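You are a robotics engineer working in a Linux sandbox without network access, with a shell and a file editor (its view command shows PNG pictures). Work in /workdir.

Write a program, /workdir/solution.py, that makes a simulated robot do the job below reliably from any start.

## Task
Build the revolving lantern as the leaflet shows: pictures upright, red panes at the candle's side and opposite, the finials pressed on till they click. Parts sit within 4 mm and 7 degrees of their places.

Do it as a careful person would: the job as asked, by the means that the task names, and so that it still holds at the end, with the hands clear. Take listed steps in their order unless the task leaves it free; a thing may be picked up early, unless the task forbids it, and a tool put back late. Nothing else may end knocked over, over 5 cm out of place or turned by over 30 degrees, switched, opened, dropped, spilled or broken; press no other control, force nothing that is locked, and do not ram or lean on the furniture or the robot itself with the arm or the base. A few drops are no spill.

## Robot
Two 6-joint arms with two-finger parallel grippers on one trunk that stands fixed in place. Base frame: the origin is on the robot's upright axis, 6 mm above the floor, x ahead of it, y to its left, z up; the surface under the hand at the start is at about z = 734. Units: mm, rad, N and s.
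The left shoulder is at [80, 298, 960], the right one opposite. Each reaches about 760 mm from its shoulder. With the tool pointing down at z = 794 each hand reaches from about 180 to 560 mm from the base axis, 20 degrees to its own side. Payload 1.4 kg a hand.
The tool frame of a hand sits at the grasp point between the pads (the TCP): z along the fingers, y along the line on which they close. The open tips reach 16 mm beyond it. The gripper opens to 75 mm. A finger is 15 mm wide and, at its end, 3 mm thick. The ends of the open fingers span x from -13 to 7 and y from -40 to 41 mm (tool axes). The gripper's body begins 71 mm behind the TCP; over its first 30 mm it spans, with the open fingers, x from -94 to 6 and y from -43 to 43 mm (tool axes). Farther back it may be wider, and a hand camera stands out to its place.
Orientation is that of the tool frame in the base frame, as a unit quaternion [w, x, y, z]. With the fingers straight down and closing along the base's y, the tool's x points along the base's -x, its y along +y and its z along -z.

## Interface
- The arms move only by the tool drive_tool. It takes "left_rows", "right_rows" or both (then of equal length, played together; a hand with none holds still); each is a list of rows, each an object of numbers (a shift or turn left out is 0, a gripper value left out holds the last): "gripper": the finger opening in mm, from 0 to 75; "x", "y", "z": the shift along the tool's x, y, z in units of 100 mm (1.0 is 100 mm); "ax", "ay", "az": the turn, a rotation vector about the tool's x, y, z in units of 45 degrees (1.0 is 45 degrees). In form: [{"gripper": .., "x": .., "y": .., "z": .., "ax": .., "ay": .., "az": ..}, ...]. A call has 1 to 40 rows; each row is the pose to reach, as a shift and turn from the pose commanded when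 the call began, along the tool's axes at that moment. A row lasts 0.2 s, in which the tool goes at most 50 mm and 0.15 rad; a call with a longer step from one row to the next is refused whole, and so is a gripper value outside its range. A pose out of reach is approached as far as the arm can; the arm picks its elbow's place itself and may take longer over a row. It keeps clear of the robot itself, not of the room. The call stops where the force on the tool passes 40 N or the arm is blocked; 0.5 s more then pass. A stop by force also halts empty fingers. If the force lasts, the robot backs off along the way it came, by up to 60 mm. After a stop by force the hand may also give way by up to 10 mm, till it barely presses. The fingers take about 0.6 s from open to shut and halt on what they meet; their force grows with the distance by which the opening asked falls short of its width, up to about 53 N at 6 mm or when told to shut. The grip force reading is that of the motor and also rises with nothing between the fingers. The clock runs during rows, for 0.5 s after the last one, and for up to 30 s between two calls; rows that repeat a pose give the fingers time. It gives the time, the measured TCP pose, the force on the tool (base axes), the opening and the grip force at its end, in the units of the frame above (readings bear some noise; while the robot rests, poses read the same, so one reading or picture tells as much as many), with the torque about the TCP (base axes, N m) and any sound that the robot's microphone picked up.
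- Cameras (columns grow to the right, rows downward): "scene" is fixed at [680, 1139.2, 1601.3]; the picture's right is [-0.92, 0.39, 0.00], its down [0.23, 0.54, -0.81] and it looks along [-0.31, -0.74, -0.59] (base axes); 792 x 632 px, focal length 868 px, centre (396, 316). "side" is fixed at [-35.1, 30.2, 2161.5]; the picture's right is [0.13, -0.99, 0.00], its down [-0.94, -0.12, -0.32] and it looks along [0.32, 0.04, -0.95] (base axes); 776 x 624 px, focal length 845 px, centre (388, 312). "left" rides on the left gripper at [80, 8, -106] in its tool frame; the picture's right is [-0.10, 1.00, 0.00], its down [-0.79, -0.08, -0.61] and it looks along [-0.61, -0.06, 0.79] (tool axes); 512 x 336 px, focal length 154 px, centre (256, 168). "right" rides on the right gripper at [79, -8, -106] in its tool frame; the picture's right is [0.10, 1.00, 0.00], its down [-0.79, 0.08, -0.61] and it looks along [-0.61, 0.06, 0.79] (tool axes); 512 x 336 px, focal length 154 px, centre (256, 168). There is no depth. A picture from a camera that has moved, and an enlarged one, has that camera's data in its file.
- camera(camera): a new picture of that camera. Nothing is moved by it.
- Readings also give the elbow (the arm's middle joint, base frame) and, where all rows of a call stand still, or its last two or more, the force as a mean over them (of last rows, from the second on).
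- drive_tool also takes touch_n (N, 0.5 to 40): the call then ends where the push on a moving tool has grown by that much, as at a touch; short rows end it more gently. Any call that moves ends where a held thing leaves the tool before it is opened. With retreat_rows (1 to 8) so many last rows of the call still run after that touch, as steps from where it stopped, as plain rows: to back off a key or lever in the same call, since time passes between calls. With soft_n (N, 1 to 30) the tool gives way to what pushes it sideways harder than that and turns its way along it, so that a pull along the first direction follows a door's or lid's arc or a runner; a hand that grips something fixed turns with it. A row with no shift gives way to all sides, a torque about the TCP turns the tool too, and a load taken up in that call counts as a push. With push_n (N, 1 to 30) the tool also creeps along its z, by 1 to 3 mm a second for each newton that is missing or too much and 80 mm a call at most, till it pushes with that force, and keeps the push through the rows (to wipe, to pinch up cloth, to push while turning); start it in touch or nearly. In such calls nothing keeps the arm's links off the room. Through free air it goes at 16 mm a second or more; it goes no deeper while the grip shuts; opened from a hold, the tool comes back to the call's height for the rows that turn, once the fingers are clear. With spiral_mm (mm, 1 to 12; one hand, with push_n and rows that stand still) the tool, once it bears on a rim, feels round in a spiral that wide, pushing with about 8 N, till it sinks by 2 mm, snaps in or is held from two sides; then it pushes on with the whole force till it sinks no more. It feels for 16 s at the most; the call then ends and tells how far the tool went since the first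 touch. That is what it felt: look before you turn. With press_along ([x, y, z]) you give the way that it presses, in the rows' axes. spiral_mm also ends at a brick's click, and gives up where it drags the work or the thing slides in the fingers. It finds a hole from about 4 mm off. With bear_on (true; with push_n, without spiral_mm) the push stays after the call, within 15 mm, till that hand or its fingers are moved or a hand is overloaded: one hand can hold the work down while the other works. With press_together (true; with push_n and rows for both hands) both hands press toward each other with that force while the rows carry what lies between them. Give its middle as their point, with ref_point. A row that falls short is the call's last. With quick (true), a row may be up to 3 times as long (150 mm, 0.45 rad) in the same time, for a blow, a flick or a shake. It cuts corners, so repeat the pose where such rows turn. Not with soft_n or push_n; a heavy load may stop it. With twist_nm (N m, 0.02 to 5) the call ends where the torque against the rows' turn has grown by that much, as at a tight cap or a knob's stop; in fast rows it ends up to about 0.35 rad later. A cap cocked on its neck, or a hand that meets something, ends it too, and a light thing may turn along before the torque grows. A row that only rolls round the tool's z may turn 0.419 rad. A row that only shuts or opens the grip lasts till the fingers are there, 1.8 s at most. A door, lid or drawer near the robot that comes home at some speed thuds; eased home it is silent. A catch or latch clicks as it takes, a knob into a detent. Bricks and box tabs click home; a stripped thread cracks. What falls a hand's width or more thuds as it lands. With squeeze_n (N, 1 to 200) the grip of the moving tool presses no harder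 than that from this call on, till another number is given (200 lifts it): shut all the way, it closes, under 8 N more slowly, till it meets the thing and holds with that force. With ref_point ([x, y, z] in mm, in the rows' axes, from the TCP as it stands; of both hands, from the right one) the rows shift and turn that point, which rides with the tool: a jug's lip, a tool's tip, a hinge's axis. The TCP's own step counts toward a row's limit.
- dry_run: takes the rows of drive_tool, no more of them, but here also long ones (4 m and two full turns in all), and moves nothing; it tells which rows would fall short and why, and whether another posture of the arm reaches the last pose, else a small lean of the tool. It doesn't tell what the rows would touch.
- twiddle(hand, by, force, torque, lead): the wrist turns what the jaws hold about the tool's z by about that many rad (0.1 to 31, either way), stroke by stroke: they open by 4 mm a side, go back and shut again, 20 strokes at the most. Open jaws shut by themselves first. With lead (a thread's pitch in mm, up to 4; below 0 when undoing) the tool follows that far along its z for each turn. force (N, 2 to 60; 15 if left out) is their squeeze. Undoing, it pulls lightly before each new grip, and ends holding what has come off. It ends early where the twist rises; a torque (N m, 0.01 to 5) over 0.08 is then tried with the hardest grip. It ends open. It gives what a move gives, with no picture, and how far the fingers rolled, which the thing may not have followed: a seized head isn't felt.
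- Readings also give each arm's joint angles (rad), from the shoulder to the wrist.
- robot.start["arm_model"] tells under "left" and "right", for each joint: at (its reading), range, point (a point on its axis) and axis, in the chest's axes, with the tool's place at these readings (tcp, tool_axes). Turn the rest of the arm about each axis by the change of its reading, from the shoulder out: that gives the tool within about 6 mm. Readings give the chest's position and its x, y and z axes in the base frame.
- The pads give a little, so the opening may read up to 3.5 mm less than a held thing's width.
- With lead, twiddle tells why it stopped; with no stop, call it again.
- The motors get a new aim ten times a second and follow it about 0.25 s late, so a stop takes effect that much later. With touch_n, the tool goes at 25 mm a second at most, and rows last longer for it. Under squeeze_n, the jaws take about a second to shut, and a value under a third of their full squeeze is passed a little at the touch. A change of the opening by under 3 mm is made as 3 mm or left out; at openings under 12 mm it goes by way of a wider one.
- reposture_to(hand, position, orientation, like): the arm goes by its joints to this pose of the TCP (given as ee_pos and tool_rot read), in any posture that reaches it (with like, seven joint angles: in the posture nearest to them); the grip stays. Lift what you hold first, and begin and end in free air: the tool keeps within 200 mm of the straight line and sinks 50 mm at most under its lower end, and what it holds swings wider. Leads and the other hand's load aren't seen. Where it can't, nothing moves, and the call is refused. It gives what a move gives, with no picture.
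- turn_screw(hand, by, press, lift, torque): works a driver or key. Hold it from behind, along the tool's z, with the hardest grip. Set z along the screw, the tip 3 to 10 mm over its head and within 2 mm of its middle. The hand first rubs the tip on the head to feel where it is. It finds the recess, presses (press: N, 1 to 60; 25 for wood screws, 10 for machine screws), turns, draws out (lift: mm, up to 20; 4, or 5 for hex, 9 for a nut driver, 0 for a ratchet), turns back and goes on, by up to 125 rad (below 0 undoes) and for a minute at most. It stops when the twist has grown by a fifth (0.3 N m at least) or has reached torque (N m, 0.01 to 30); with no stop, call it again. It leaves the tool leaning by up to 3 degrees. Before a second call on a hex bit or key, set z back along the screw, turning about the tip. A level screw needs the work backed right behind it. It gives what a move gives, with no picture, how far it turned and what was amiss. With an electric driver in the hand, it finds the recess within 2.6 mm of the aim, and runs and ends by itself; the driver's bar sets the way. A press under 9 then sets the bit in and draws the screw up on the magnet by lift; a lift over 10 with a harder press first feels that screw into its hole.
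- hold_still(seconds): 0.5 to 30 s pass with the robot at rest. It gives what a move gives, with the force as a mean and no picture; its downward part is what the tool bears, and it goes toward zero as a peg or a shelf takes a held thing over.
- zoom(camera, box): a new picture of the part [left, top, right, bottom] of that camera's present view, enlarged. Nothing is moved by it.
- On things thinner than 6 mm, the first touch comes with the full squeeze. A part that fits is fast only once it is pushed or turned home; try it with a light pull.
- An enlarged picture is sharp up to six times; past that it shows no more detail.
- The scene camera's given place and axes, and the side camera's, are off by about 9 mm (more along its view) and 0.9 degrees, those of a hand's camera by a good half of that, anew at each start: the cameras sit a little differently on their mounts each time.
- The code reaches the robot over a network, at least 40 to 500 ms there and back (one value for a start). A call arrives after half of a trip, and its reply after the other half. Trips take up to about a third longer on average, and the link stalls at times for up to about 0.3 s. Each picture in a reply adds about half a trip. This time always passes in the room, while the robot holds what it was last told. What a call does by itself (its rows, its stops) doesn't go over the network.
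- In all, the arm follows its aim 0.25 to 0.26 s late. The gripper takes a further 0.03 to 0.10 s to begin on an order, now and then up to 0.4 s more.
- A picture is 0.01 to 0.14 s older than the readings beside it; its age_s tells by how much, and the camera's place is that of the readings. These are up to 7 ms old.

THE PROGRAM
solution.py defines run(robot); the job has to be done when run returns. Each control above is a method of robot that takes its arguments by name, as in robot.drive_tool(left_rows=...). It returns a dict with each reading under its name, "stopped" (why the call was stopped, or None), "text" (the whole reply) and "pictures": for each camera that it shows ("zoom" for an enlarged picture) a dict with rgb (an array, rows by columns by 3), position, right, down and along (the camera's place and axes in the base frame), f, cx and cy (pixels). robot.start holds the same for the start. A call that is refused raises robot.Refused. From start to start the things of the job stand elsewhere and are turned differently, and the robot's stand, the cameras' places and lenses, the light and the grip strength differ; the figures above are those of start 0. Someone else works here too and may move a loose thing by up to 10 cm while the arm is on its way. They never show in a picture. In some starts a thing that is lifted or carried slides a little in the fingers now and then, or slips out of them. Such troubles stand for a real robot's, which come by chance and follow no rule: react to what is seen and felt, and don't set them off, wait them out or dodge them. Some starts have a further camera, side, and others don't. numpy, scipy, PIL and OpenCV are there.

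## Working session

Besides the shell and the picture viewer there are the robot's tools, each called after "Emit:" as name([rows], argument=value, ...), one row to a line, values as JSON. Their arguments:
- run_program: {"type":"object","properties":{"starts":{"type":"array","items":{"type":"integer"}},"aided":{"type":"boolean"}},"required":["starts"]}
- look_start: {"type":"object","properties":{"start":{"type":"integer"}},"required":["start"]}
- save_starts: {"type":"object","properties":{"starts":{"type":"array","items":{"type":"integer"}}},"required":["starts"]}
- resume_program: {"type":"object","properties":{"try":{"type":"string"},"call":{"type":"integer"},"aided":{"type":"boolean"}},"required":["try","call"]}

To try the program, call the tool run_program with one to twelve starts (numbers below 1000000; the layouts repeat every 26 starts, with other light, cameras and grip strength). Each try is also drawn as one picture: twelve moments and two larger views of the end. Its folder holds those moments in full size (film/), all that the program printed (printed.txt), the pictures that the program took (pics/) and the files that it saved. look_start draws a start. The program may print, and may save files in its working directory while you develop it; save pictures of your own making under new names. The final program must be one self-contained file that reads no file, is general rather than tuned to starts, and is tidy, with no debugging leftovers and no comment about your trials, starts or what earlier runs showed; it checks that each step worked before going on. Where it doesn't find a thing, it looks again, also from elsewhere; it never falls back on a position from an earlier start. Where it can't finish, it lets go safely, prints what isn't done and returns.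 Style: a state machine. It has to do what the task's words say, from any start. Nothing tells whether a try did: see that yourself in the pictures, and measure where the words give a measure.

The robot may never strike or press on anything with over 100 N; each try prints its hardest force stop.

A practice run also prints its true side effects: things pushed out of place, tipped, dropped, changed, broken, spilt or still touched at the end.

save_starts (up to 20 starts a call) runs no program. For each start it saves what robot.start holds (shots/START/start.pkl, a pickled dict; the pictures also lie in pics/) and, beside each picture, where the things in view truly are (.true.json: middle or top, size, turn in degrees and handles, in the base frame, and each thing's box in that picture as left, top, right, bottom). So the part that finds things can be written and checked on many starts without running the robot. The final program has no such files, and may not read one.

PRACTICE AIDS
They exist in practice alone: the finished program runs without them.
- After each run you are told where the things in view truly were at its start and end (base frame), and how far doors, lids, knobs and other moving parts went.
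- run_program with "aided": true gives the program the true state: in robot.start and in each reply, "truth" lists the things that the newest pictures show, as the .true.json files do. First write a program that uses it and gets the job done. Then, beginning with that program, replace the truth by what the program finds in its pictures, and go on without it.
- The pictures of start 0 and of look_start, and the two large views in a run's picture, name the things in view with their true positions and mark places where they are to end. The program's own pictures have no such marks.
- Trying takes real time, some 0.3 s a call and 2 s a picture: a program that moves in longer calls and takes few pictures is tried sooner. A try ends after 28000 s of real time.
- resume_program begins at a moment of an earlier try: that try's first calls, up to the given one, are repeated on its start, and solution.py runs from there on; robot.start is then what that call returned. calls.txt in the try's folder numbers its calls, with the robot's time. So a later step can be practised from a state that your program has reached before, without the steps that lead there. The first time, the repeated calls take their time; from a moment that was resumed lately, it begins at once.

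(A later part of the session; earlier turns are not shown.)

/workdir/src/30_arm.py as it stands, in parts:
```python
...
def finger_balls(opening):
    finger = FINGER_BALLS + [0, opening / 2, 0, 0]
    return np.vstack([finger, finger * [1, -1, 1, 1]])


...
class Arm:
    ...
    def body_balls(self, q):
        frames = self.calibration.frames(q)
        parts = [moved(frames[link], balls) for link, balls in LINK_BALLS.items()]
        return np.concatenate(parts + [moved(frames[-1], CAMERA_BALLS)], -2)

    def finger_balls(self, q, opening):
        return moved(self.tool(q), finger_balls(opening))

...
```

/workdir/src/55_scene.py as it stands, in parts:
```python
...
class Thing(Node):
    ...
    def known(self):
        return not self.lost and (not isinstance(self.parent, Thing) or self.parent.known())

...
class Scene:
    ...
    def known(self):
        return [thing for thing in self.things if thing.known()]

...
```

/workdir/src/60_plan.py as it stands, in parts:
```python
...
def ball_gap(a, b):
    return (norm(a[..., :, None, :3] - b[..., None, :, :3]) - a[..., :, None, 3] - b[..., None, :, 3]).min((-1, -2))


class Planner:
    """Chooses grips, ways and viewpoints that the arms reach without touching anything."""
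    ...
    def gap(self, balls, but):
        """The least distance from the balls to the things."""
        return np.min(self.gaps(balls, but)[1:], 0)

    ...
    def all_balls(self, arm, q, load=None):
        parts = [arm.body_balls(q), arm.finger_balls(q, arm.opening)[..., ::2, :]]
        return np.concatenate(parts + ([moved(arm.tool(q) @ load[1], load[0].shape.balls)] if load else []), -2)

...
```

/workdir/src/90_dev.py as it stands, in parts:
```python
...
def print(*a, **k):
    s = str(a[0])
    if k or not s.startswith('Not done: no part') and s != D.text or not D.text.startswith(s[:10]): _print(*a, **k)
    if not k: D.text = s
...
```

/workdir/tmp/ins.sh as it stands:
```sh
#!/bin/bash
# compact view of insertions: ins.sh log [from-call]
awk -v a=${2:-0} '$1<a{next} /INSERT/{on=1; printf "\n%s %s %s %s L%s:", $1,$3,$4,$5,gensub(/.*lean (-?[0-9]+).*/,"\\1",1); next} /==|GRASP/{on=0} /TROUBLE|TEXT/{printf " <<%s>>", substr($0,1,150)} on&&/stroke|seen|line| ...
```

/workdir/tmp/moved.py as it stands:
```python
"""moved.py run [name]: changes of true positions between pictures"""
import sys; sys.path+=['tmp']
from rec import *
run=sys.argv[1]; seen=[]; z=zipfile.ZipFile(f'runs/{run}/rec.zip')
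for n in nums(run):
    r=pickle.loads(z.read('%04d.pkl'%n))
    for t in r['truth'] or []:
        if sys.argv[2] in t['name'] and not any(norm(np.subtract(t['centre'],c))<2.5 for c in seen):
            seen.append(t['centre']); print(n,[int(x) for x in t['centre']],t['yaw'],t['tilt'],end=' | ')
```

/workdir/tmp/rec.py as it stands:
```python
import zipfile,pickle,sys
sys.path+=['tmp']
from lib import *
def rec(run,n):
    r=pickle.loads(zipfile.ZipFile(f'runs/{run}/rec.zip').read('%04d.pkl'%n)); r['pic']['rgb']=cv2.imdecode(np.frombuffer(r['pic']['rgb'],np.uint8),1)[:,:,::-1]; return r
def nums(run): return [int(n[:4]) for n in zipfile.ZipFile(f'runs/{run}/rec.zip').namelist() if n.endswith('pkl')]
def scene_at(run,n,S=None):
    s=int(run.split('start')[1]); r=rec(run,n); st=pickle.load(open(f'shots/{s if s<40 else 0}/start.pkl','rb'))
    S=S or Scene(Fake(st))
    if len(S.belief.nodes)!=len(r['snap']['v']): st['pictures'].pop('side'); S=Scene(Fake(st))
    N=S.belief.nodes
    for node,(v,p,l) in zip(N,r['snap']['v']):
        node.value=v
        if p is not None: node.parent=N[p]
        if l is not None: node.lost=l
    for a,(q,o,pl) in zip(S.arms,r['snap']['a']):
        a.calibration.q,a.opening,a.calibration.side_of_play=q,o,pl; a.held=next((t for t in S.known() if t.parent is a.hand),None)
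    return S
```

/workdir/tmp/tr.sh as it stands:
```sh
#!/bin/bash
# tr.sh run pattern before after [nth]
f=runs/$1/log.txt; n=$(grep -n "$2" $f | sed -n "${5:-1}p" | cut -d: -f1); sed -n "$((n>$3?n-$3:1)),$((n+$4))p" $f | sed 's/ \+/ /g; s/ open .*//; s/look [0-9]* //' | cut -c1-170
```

```bash
cd /workdir && tmp/ins.sh runs/018_start20/log.txt 380 | cut -c1-900;  tmp/tr.sh 018_start20 "sticks in side" 24 4 | grep -v " [lr] base" | cut -c1-130;  python3 tmp/moved.py 018_start20 post | tr '|' '\n' | tail -7 | tr '\n' '|'; echo; python3 tmp/moved.py 018_start20 pane | tr '|' '\n' | tail -9 | tr '\n' '|'
```

```text
382 pane side 1 L41: se(1.6 5.6 168.3) st(-1.0 2.1 151.9) se(-0.6 -0.5 151.4) st(0.1 -1.8 141.3) se(0.5 -0.6 141.1) st(-0.2 0.2 118.8) se(-0.0 0.1 119.2) li(0.9 0.3 -0.9) se(1.6 0.3 -0.6) li(-0.0 0.0 0.0) se(0.2 1.0 -0.6) <<412 TROUBLE the pane rack is not where it was drawn to>> <<422 TROUBLE a pose is out of the left arm's reach>> <<436 TROUBLE the pane rack is not where it was drawn to>> <<446 TROUBLE a pose is out of the left arm's reach>>
464 pane side 4 L61: se(-1.6 2.9 168.3) st(1.2 0.8 152.2) se(0.3 -0.5 152.4) st(-1.3 0.1 139.8) se(-1.0 -0.8 139.7) st(-0.3 0.8 117.0) se(-1.0 0.7 117.1) li(2.5 -1.0 4.2) se(2.5 -2.1 3.6) pr(1.3 -0.7 2.4) se(2.1 -2.0 3.7) pr(-2.0 1.2 1.0) se(3.6 -2.7 4.8) pr(-4.0 -1.8 -3.0) se(6.3 -5.6 8.7) <<487 TROUBLE the pane sticks in side 4>>
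499 pane side 4 L59: se(-10.3 11.5 160.6) st(0.3 1.0 151.0) se(2.0 -2.6 149.4) st(-0.4 1.0 141.9) se(-0.4 0.2 141.6) st(0.0 0.0 117.8) se(-0.5 -0.5 117.6) li(0.6 -0.5 0.1) se(0.1 -0.4 -0.3) li(0.0 0.0 -0.0) se(-0.1 -0.5 -0.2) <<518 TROUBLE no candle can be brought to the candle's well>> <<520 TROUBLE no candle can be brought to the candle's well>> <<522 TROUBLE no candle can be brought to the candle's well>> <<524 TROUBLE no candle can be brought to the candle's well>> <<526 TROUBLE no candle can be brought to the candle's well>> <<528 TROUBLE no candle can be brought to the candle's well>> <<530 TROUBLE no candle can be brought to the candle's well>> <<532 TROUBLE no candle can be brought to the candle's well>> <<534 TROUBLE no candle can be brought to the candle's well>>
470 stroke [-1.3 0.1 139.8|0 8 2] F [0.1 0.2 0.1]
472 l post:97/0/0.3 post:81/2/0.6 pane:81/0/0.1 pane:85/0/0.1
472 seen [-1.0 -0.8 139.7|-3 6 -0]
473 stroke [-0.3 0.8 117.0|2 0 2] F [-0.1 0. 0.1]
475 l whee:82/1/0.4 post:90/0/0.1 post:84/0/0.2 pane:85/0/0.1 pane:87/0/0.0
475 seen [-1.0 0.7 117.1|2 1 1]
476 line [2.5 -1.0 4.2|-3 -7 1] F [-1.6 3.3 6.1]
478 seen [2.5 -2.1 3.6|-8 -6 8]
479 press 8 [1.3 -0.7 2.4|-4 2 14] F [-1.1 -0.9 9.1]
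481 seen [2.1 -2.0 3.7|-28 -15 -5]
482 press 16 [-2.0 1.2 1.0|-14 3 7] F [ 1.4 -1.1 15.6]
484 l !base:1/0/0.0 whee:77/3/4.5* cand:100/2/4.7* spin:79/2/4.3* post:99/3/4.7* post:80/1/2.9* pane:98/1/3.0*
484 seen [3.6 -2.7 4.8|11 -5 -9]
485 press 26 [-4.0 -1.8 -3.0|27 27 -8] F [ 1.9 -3.9 23.3]
487 l !base:5/0/0.2 whee:75/10/9.6* cand:91/13/10.9* spin:71/12/10.6* post:99/10/9.4* post:71/3/5.0* pane:95/17/10.4*
487 seen [6.3 -5.6 8.7|30 -22 -41]
487 TROUBLE the pane sticks in side 4
487 == RECOVER t=890 cpu=133
488 grip 0 [6.5 -4.9 8.4|32 -21 -40] F [ 0.4 -4.3 23.8]
489 == SEARCH t=900 cpu=133
489 == INSPECT t=900 cpu=133
 356 [306, 7, 836] 0.0 0 | 359 [305, 6, 829] 0.0 0 | 477 [306, 1, 829] 0.0 5 | 477 [418, 2, 829] -90.0 4 | 491 [296, 152, 832] -91.0 26 | 509 [297, 211, 759] 106.0 97 | 
 474 [305, 64, 941] 90.0 0 | 477 [363, 2, 823] -179.0 4 | 477 [306, 61, 829] 90.0 0 | 486 [306, 63, 826] 91.0 1 | 491 [300, 67, 976] 91.0 3 | 500 [303, 73, 981] 91.0 3 | 503 [306, 63, 973] 90.0 3 | 517 [305, 62, 823] 90.0 0 | 
```

```bash
cd /workdir && python3 tmp/show.py 018_start20 2 -474 -477; cp tmp/a.png tmp/b.png; python3 tmp/show.py 018_start3 2 333 -334; python3 -c "
import cv2,numpy as np; cv2.imwrite('tmp/a.png',np.vstack([cv2.imread('tmp/a.png'),cv2.imread('tmp/b.png')]))"
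cat > tmp/near.py <<'E'
"""near.py run n : nearest things to each hand"""
import sys; sys.path+=['tmp']
from rec import *
for n in sys.argv[2:]:
  S=scene_at(sys.argv[1],int(n))
  for a in S.arms:
    o=[]
    for nm,b in (('body',a.body_balls(a.q)[4:]),('fing',a.finger_balls(a.q,a.opening))):
        for t in S.known():
            if t is not a.held: g=t.gap(b[:,None]); o.append((round(g.min()),nm,int(g.argmin()),t.name))
        o.append((round(ball_gap(b,Planner(S).all_balls(a.other,a.other.q))),nm,'other arm'))
    print(n,a.side,sorted(o,key=lambda x:x[0])[:3])
E
python3 tmp/near.py 018_start3 327 334; python3 tmp/near.py 018_start20 477;  python3 tmp/moved.py 018_start3 post | tr '|' '\n' | awk '$1>300&&$1<400' | tr '\n' '|'; python3 tmp/moved.py 018_start3 base
```

```text
327 left [(43, 'fing', 23, 'post'), (104, 'body', 11, 'post'), (106, 'fing', 23, 'vane wheel')]
327 right [(39, 'fing', 0, 'vane wheel'), (52, 'fing', 14, 'spindle'), (70, 'body', 13, 'spindle')]
334 left [(43, 'fing', 23, 'post'), (104, 'body', 11, 'post'), (106, 'fing', 23, 'vane wheel')]
334 right [(38, 'fing', 6, 'vane wheel'), (49, 'fing', 18, 'spindle'), (58, 'body', 13, 'spindle')]
477 left [(5, 'body', 12, 'post'), (6, 'fing', 41, 'post'), (23, 'fing', 2, 'post')]
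477 right [(68, 'body', 23, 'trunk'), (68, 'fing', 'other arm'), (95, 'fing', 23, 'post')]
 303 [294, 56, 822] -1.0 0 | 319 [516, -177, 858] -95.0 1 | 324 [407, -56, 848] 179.0 3 | 327 [404, -56, 836] 180.0 0 | 330 [406, -57, 822] 179.0 0 | 347 [401, -60, 844] 180.0 1 | 352 [399, -57, 847] 180.0 1 | 355 [406, -57, 834] 180.0 0 |5 [462, 169, 745] -80.0 0 | 143 [458, 171, 775] -80.0 1 | 147 [347, 4, 764] -90.0 1 | 153 [350, 0, 745] -90.0 0 | 
```

View /workdir/tmp/a.png

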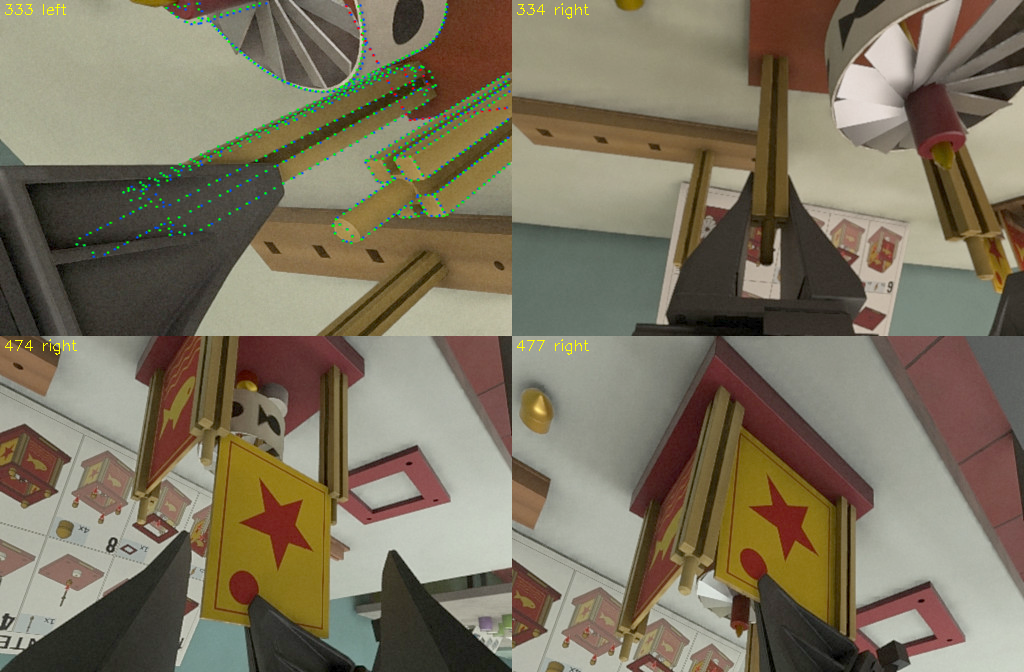

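```bash
cd /workdir
tmp/tr.sh 018_start20 "GRASP HOOK" 0 30 | cut -c1-140; echo; tmp/tr.sh 018_start16 "base is not where" 4 42 | cut -c1-170
```

```text
403 GRASP HOOK left [639.9 404.5 759. ] lean 60 cost 2.5
404 glide l 3 [577. 371. 818.] off 6
405 l rack:83/1/1.2
406 stroke [-2.4 0.5 4.2|1 9 4] F [-2. 0.1 1.7]
407 stroke [-0.0 0.4 3.1|2 -2 -1] F [ 0.5 -0.4 0.5]
408 stroke [0.3 0.3 0.7|1 -0 1] F [-0.1 0.4 1.5]
409 line F [ 1.8 -0.8 -1.3]
411 line F [ 2.6 -0.7 -1.8]
412 identify left !rack:59/24/29.0* [603.5 398.6 759. ]
412 TROUBLE the pane rack is not where it was drawn to
412 == RECOVER t=732 cpu=105
412 == SEARCH t=732 cpu=105
413 glide l 1 [ 133. 563. 1059.] off 10
414 glide r 1 [ 124. -571. 1056.] off 7
416 identify side rack:96/7/2.5* [638.3 404.5 759. ]
416 == INSPECT t=742 cpu=108
417 glide l 1 [359. 27. 992.] off 5
418 l base:90/0/0.4 whee:71/0/0.1 post:87/1/0.2 post:63/1/0.8* post:74/0/0.1 post:93/0/0.0 pane:93/1/0.3
418 == FIT_PANE t=752 cpu=109
420 GRASP pane left [618.7 408.2 812.3] lean 50 cost 5.8
421 glide l 1 [619. 407. 913.] off 16
422 l rack:57/3/10.8* pane:96/2/1.1
422 TROUBLE a pose is out of the left arm's reach
422 == RECOVER t=759 cpu=110
422 == SEARCH t=759 cpu=110
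422 == INSPECT t=759 cpu=110
423 glide l 1 [346. 195. 914.] off 5
424 l base:92/0/0.4 cand:100/0/0.0 whee:73/1/0.2 post:89/0/0.2 post:85/0/0.1 post:77/0/0.1 post:96/0/0.1 pane:82/1/0.2
424 == FIT_PANE t=764 cpu=110
424 == PULL_RACK t=764 cpu=110
427 GRASP HOOK left [646.7 411.3 759. ] lean 60 cost 2.2

49 GRASP base left [362.5 109.8 752.1] lean 10 cost 0.0
50 glide l 2 [364. 170. 805.] off 10
51 l !base:24/26/9.9*
53 identify left base:100/2/8.1* [275.2 140.1 752.2]
53 TROUBLE the base is not where it was
53 == RECOVER t=91 cpu=37
53 == SEARCH t=91 cpu=37
53 == INSPECT t=91 cpu=37
53 == CLEAR_SITE t=91 cpu=37
53 == PLACE_BASE t=91 cpu=37
55 GRASP base right [275.2 140.1 752.2] lean 0 cost 5.2
56 glide l 2 [ 121. 579. 1065.] off 7
57 TEXT None ["right hand out of reach, approached as far as the arm can: row 36 (row 36: the arm would meet the robot's body; short by 9.0 mm and 0.017 rad)"]
58 TROUBLE the right arm fell short of a pose
58 == RECOVER t=107 cpu=38
58 == SEARCH t=107 cpu=38
58 == INSPECT t=107 cpu=38
58 == CLEAR_SITE t=107 cpu=38
58 == PLACE_BASE t=107 cpu=38
60 GRASP base right [275.2 140.1 752.2] lean 0 cost 6.2
61 glide r 1 [218. 146. 803.] off 9
62 r base:89/1/1.8
63 stroke [-0.7 -0.3 15.3|-0 5 0] F [-0.8 0.3 0.3]
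64 stroke [0.7 0.7 9.6|1 -3 3] F [-0.4 -1.9 2.8]
65 stroke [1.1 1.2 9.4|-1 -3 -0] F [-0.1 2. 7.1]
66 stroke [-2.0 1.1 8.8|-2 7 -4] F [-0.5 -0.2 7.7]
67 stroke [-2.1 1.1 8.6|-2 6 -2] F [-0.4 -1.8 8. ]
68 grip 0 F [-0.8 -1.6 9.1]
69 grip 48 F [-0.3 -0.8 0.5]
69 TROUBLE the fingers missed the base
69 == RECOVER t=125 cpu=39
70 == SEARCH t=127 cpu=39
70 == INSPECT t=127 cpu=39
70 == CLEAR_SITE t=127 cpu=39
70 == PLACE_BASE t=127 cpu=39
72 GRASP base right [274.1 140.7 752.4] lean 10 cost 6.1
73 glide r 2 [216. 144. 802.] off 6
74 r base:86/2/1.4
75 stroke [-3.6 0.2 14.9|0 11 -1] F [0.2 0.1 1.2]
76 stroke [1.7 0.3 10.5|1 -3 -0] F [-0.8 -2.2 3.1]
77 stroke [-1.8 0.2 9.9|1 7 -3] F [-1. -0.7 6.2]
78 stroke [-1.8 -0.9 9.5|-10 5 -8] F [-0.4 -1.5 9.1]
79 stroke [-1.6 -0.5 9.4|-10 6 3] F [-1.6 -1.8 11.1]
80 grip 0 F [-1. -1.2 10.2]
81 grip 48 F [-0.3 -1.1 0.2]
81 TROUBLE the fingers missed the base
81 == RECOVER t=146 cpu=39
```

```bash
cd /workdir && python3 tmp/show.py 018_start20 2 405 412; cp tmp/a.png tmp/b.png; python3 tmp/show.py 018_start16 2 62 74; python3 -c "
import cv2,numpy as np; cv2.imwrite('tmp/a.png',np.vstack([cv2.imread('tmp/a.png'),cv2.imread('tmp/b.png')]))"; python3 tmp/moved.py 018_start20 pane | cut -c1-900; python3 tmp/near.py 018_start16 62 74; grep -h -A9 "GRASP base" runs/018_start{1,2,3}/log.txt | grep "GRASP\|stroke\|grip" | cut -c1-100; ls runs/018_start16/film
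```

```text
5 [585, 418, 811] -100.0 2 | 5 [620, 412, 811] -100.0 2 | 5 [659, 405, 811] -100.0 2 | 5 [695, 398, 811] -100.0 2 | 378 [586, 419, 866] -101.0 2 | 383 [365, 9, 992] -180.0 1 | 386 [360, 7, 975] 180.0 0 | 389 [361, 6, 965] -180.0 0 | 392 [361, 7, 943] 180.0 0 | 395 [362, 6, 823] -180.0 0 | 459 [621, 411, 863] -100.0 2 | 465 [305, 67, 993] 90.0 1 | 468 [305, 62, 977] 90.0 0 | 471 [304, 62, 964] 90.0 0 | 474 [305, 64, 941] 90.0 0 | 477 [363, 2, 823] -179.0 4 | 477 [306, 61, 829] 90.0 0 | 486 [306, 63, 826] 91.0 1 | 491 [300, 67, 976] 91.0 3 | 500 [303, 73, 981] 91.0 3 | 503 [306, 63, 973] 90.0 3 | 517 [305, 62, 823] 90.0 0 | 
62 left [(166, 'body', 23, 'trunk'), (169, 'body', 'other arm'), (237, 'fing', 29, 'trunk')]
62 right [(18, 'fing', 18, 'trunk'), (25, 'fing', 25, 'base'), (40, 'body', 13, 'trunk')]
74 left [(167, 'body', 23, 'trunk'), (180, 'body', 'other arm'), (237, 'fing', 29, 'trunk')]
74 right [(15, 'fing', 18, 'trunk'), (23, 'fing', 23, 'base'), (36, 'body', 13, 'trunk')]
129 GRASP base left [329.1 230.8 758.8] lean 10 cost 0.2
132   stroke  [-1.2 -0.8 17.1|2 5 -3] F [ 0.4 -0.7  0.6] open 48.1
133   stroke  [-1.6 -0.0 2.3|-3 1 2] F [-1.9 -0.2  0.4] open 48.1
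134   stroke  [0.5 0.9 0.0|-0 1 0] F [-0.4 -1.3  0.6] open 48.1
135   grip 0  F [ 0.7 -0.2  2.8] open 30.9
108 GRASP base left [356.8 143.8 758.4] lean 10 cost 0.1
111   stroke  [-0.3 -0.1 16.9|-2 0 -2] F [-0.1  0.8  1.6] open 48.4
112   stroke  [-0.2 0.2 1.6|-1 5 -0] F [ 0.  -0.2  1.3] open 48.4
113   stroke  [-1.0 -0.0 -0.4|2 -0 -1] F [0.5 0.1 1. ] open 48.4
114   grip 0  F [0.3 0.  1.2] open 31.2
135 GRASP base left [459.2 168.8 745.2] lean 10 cost 0.2
138   stroke  [-1.0 0.2 16.7|4 5 1] F [0.3 0.2 1. ] open 48.4
139   stroke  [-1.7 -0.4 3.3|-1 1 -3] F [-1.1  0.   0.8] open 48.4
140   stroke  [-0.6 -0.1 -0.5|1 1 2] F [-0.7  0.5  1.2] open 48.4
141   grip 0  F [ 0.6 -0.5  1.5] open 31.1
00_0s.png
01_21s.png
02_38s.png
03_49s.png
04_72s.png
05_91s.png
06_115s.png
07_138s.png
08_164s.png
09_185s.png
10_220s.png
11_253s.png
```

View /workdir/tmp/a.png

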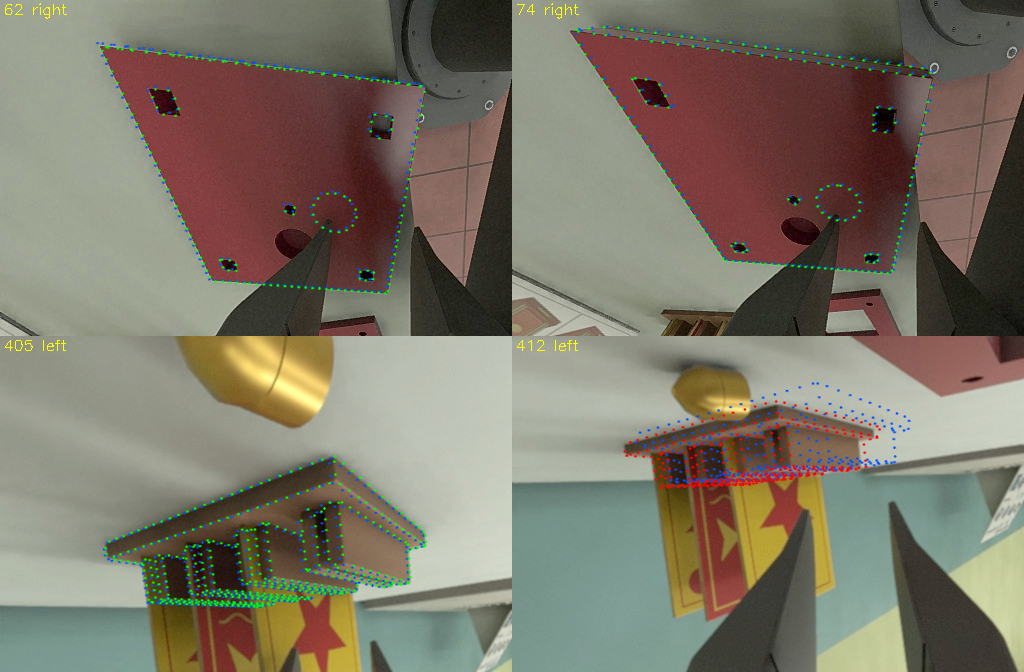

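```bash
cd /workdir && wc -l src/* && ls runs | tail -30
```

```text
   129 src/10_geometry.py
    69 src/20_belief.py
   333 src/30_arm.py
   127 src/40_shape.py
   136 src/45_parts.py
   231 src/50_view.py
   310 src/55_scene.py
   333 src/60_plan.py
   283 src/70_work.py
   551 src/80_job.py
   139 src/90_dev.py
    59 src/kin.py
   108 src/vis0.py
  2808 total
011_start0
011_start9
012_start0
013_start1
013_start13
013_start15
013_start18
013_start2
013_start3
013_start7
013_start9
014_start2
015_start0
016_start6
017_start1
017_start13
017_start16
017_start2
017_start20
017_start3
017_start7
017_start9
018_start1
018_start13
018_start16
018_start2
018_start20
018_start3
018_start7
018_start9
```

```bash
cd /workdir && cat src/10_geometry.py src/20_belief.py
```

```text
"""Builds the revolving lantern.

Units are mm, rad, N and s. Poses are 4x4 matrices; most helpers also take stacks of them.

One Kalman filter holds the arms' calibration, the cameras' mounts and the pose of every thing.
It is fed by fitting the edges of the parts' models to enlarged pictures. While one hand fits a
part, the other hand's camera watches from the side. The job itself is the state machine in Job.
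"""
import collections
import contextlib
import dataclasses
import enum
import functools
import itertools
import typing

import cv2
import numpy as np
from scipy.sparse.csgraph import dijkstra
from scipy.spatial import ConvexHull
from scipy.spatial.distance import cdist
from scipy.spatial.transform import Rotation

PI = np.pi
UP = np.array([0.0, 0.0, 1.0])


class Trouble(Exception):
    """A step did not work."""


class NoWay(Trouble):
    """An arm can't get to where it is wanted."""


# ---------------------------------------------------------------- geometry

def pose(rotation=None, place=(0, 0, 0)):
    rotation = np.eye(3) if rotation is None else rotation
    place = np.asarray(place, float)
    T = np.zeros(np.broadcast_shapes(rotation.shape[:-2], place.shape[:-1]) + (4, 4))
    T[..., :3, :3], T[..., :3, 3], T[..., 3, 3] = rotation, place, 1
    return T


def shift(x=0.0, y=0.0, z=0.0):
    return pose(None, np.stack(np.broadcast_arrays(x, y, z), -1))


def turn(axis, angle):
    """A turn about the axis 'x', 'y' or 'z'."""
    k = "xyz".index(axis)
    i, j = (k + 1) % 3, (k + 2) % 3
    T = np.zeros(np.shape(angle) + (4, 4))
    T[..., k, k] = T[..., 3, 3] = 1
    T[..., i, i] = T[..., j, j] = np.cos(angle)
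    T[..., j, i] = np.sin(angle)
    T[..., i, j] = -T[..., j, i]
    return T


def inv(T):
    R = np.swapaxes(T[..., :3, :3], -1, -2)
    return pose(R, -(R @ T[..., :3, 3:])[..., 0])


def apply(T, points):
    points = np.asarray(points, float)
    if points.ndim == 1:
        return T[..., :3, :3] @ points + T[..., :3, 3]
    return points @ np.swapaxes(T[..., :3, :3], -1, -2) + T[..., None, :3, 3]


def moved(T, balls):
    centres = apply(T, balls[:, :3])
    return np.concatenate([centres, np.broadcast_to(balls[:, 3:], centres.shape[:-1] + (1,))], -1)


def from_step(step):
    """The pose for a shift and a rotation vector."""
    step = np.array(step, float)
    return pose(Rotation.from_rotvec(step[..., 3:]).as_matrix(), step[..., :3])


def to_step(T):
    return np.concatenate([T[..., :3, 3], Rotation.from_matrix(T[..., :3, :3]).as_rotvec()], -1)


def adjoint(T):
    """Takes a small step in T's own axes to the same step in the axes that T is given in."""
    R, A = T[:3, :3], np.zeros((6, 6))
    A[:3, :3] = A[3:, 3:] = R
    A[:3, 3:] = np.cross(T[:3, 3], R.T).T
    return A


def between(A, B, fractions):
    """Poses on the straight way from A to B."""
    return A @ from_step(np.multiply.outer(fractions, to_step(inv(A) @ B)))


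def norm(v):
    return np.linalg.norm(v, axis=-1)


def unit(v):
    return v / (norm(v)[..., None] + 1e-12)


def wrap(angle, period=2 * PI):
    return (angle + period / 2) % period - period / 2


def yaw_of(T):
    return np.arctan2(-T[..., 0, 1], T[..., 1, 1])


def tilt_of(T):
    return np.arccos(np.clip(T[..., 2, 2], -1, 1))


def grid(*axes):
    """All combinations of the values, as one flat array for each axis."""
    return [a.ravel() for a in np.meshgrid(*axes, indexing="ij")]


def pointing(heading, lean):
    """The tool with level jaws, its fingers leaning from straight down toward the heading."""
    return turn("z", heading) @ turn("y", PI - np.asarray(lean))


# ---------------------------------------------------------------- what is believed

class Belief:
    """The joint covariance of the errors of all nodes."""

    def __init__(self):
        self.nodes = []
        self.cov = np.zeros((0, 0))

    def add(self, node, sigma):
        n = len(self.cov)
        self.nodes.append(node)
        self.cov = np.pad(self.cov, (0, len(sigma)))
        self.cov[n:, n:] = np.diag(np.square(sigma))
        return slice(n, n + len(sigma))

    def save(self):
        return [node.value for node in self.nodes], self.cov.copy()

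    def restore(self, saved, step=None):
        self.cov = saved[1].copy()
        for node, value in zip(self.nodes, saved[0]):
            node.value = value if step is None else node.stepped(value, step[node.index])


def spread(mm, rad):
    return np.r_[np.broadcast_to(mm, 3), np.broadcast_to(rad, 3)].astype(float)


class Node:
    """A frame whose pose on its parent is uncertain."""

    def __init__(self, belief, parent, value, sigma):
        self.belief, self.parent, self.value = belief, parent, value
        self.index = belief.add(self, sigma)

    @staticmethod
    def stepped(value, step):
        return value @ from_step(step)

    def world(self):
        return self.value if self.parent is None else self.parent.world() @ self.value

    def motion(self):
        """How each error in the belief moves this frame, as small steps in the base frame."""
        M = np.zeros((6, len(self.belief.cov))) if self.parent is None else self.parent.motion()
        M[:, self.index] = adjoint(self.world())
        return M

    def put(self, parent, world, sigma, axes=None):
        """Forgets what was known and sets the frame on a parent."""
        self.parent, self.value = parent, inv(parent.world()) @ world
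        self.belief.cov[self.index] = self.belief.cov[:, self.index] = 0
        self.doubt(sigma, axes)

    def doubt(self, sigma, axes=None):
        """Adds uncertainty, given in some frame; by default upright axes at the node."""
        world = self.world()
        A = adjoint(inv(world) @ (shift(*world[:3, 3]) if axes is None else axes)) * sigma
        self.belief.cov[self.index, self.index] += A @ A.T

    def fade(self, keep, sigma):
        """Lets a passing error about zero partly give way to a new one."""
        self.value = from_step(to_step(self.value) * keep)
        self.belief.cov[self.index] *= keep
        self.belief.cov[:, self.index] *= keep
        self.belief.cov[self.index, self.index] += np.diag(sigma ** 2) * (1 - keep ** 2)
```

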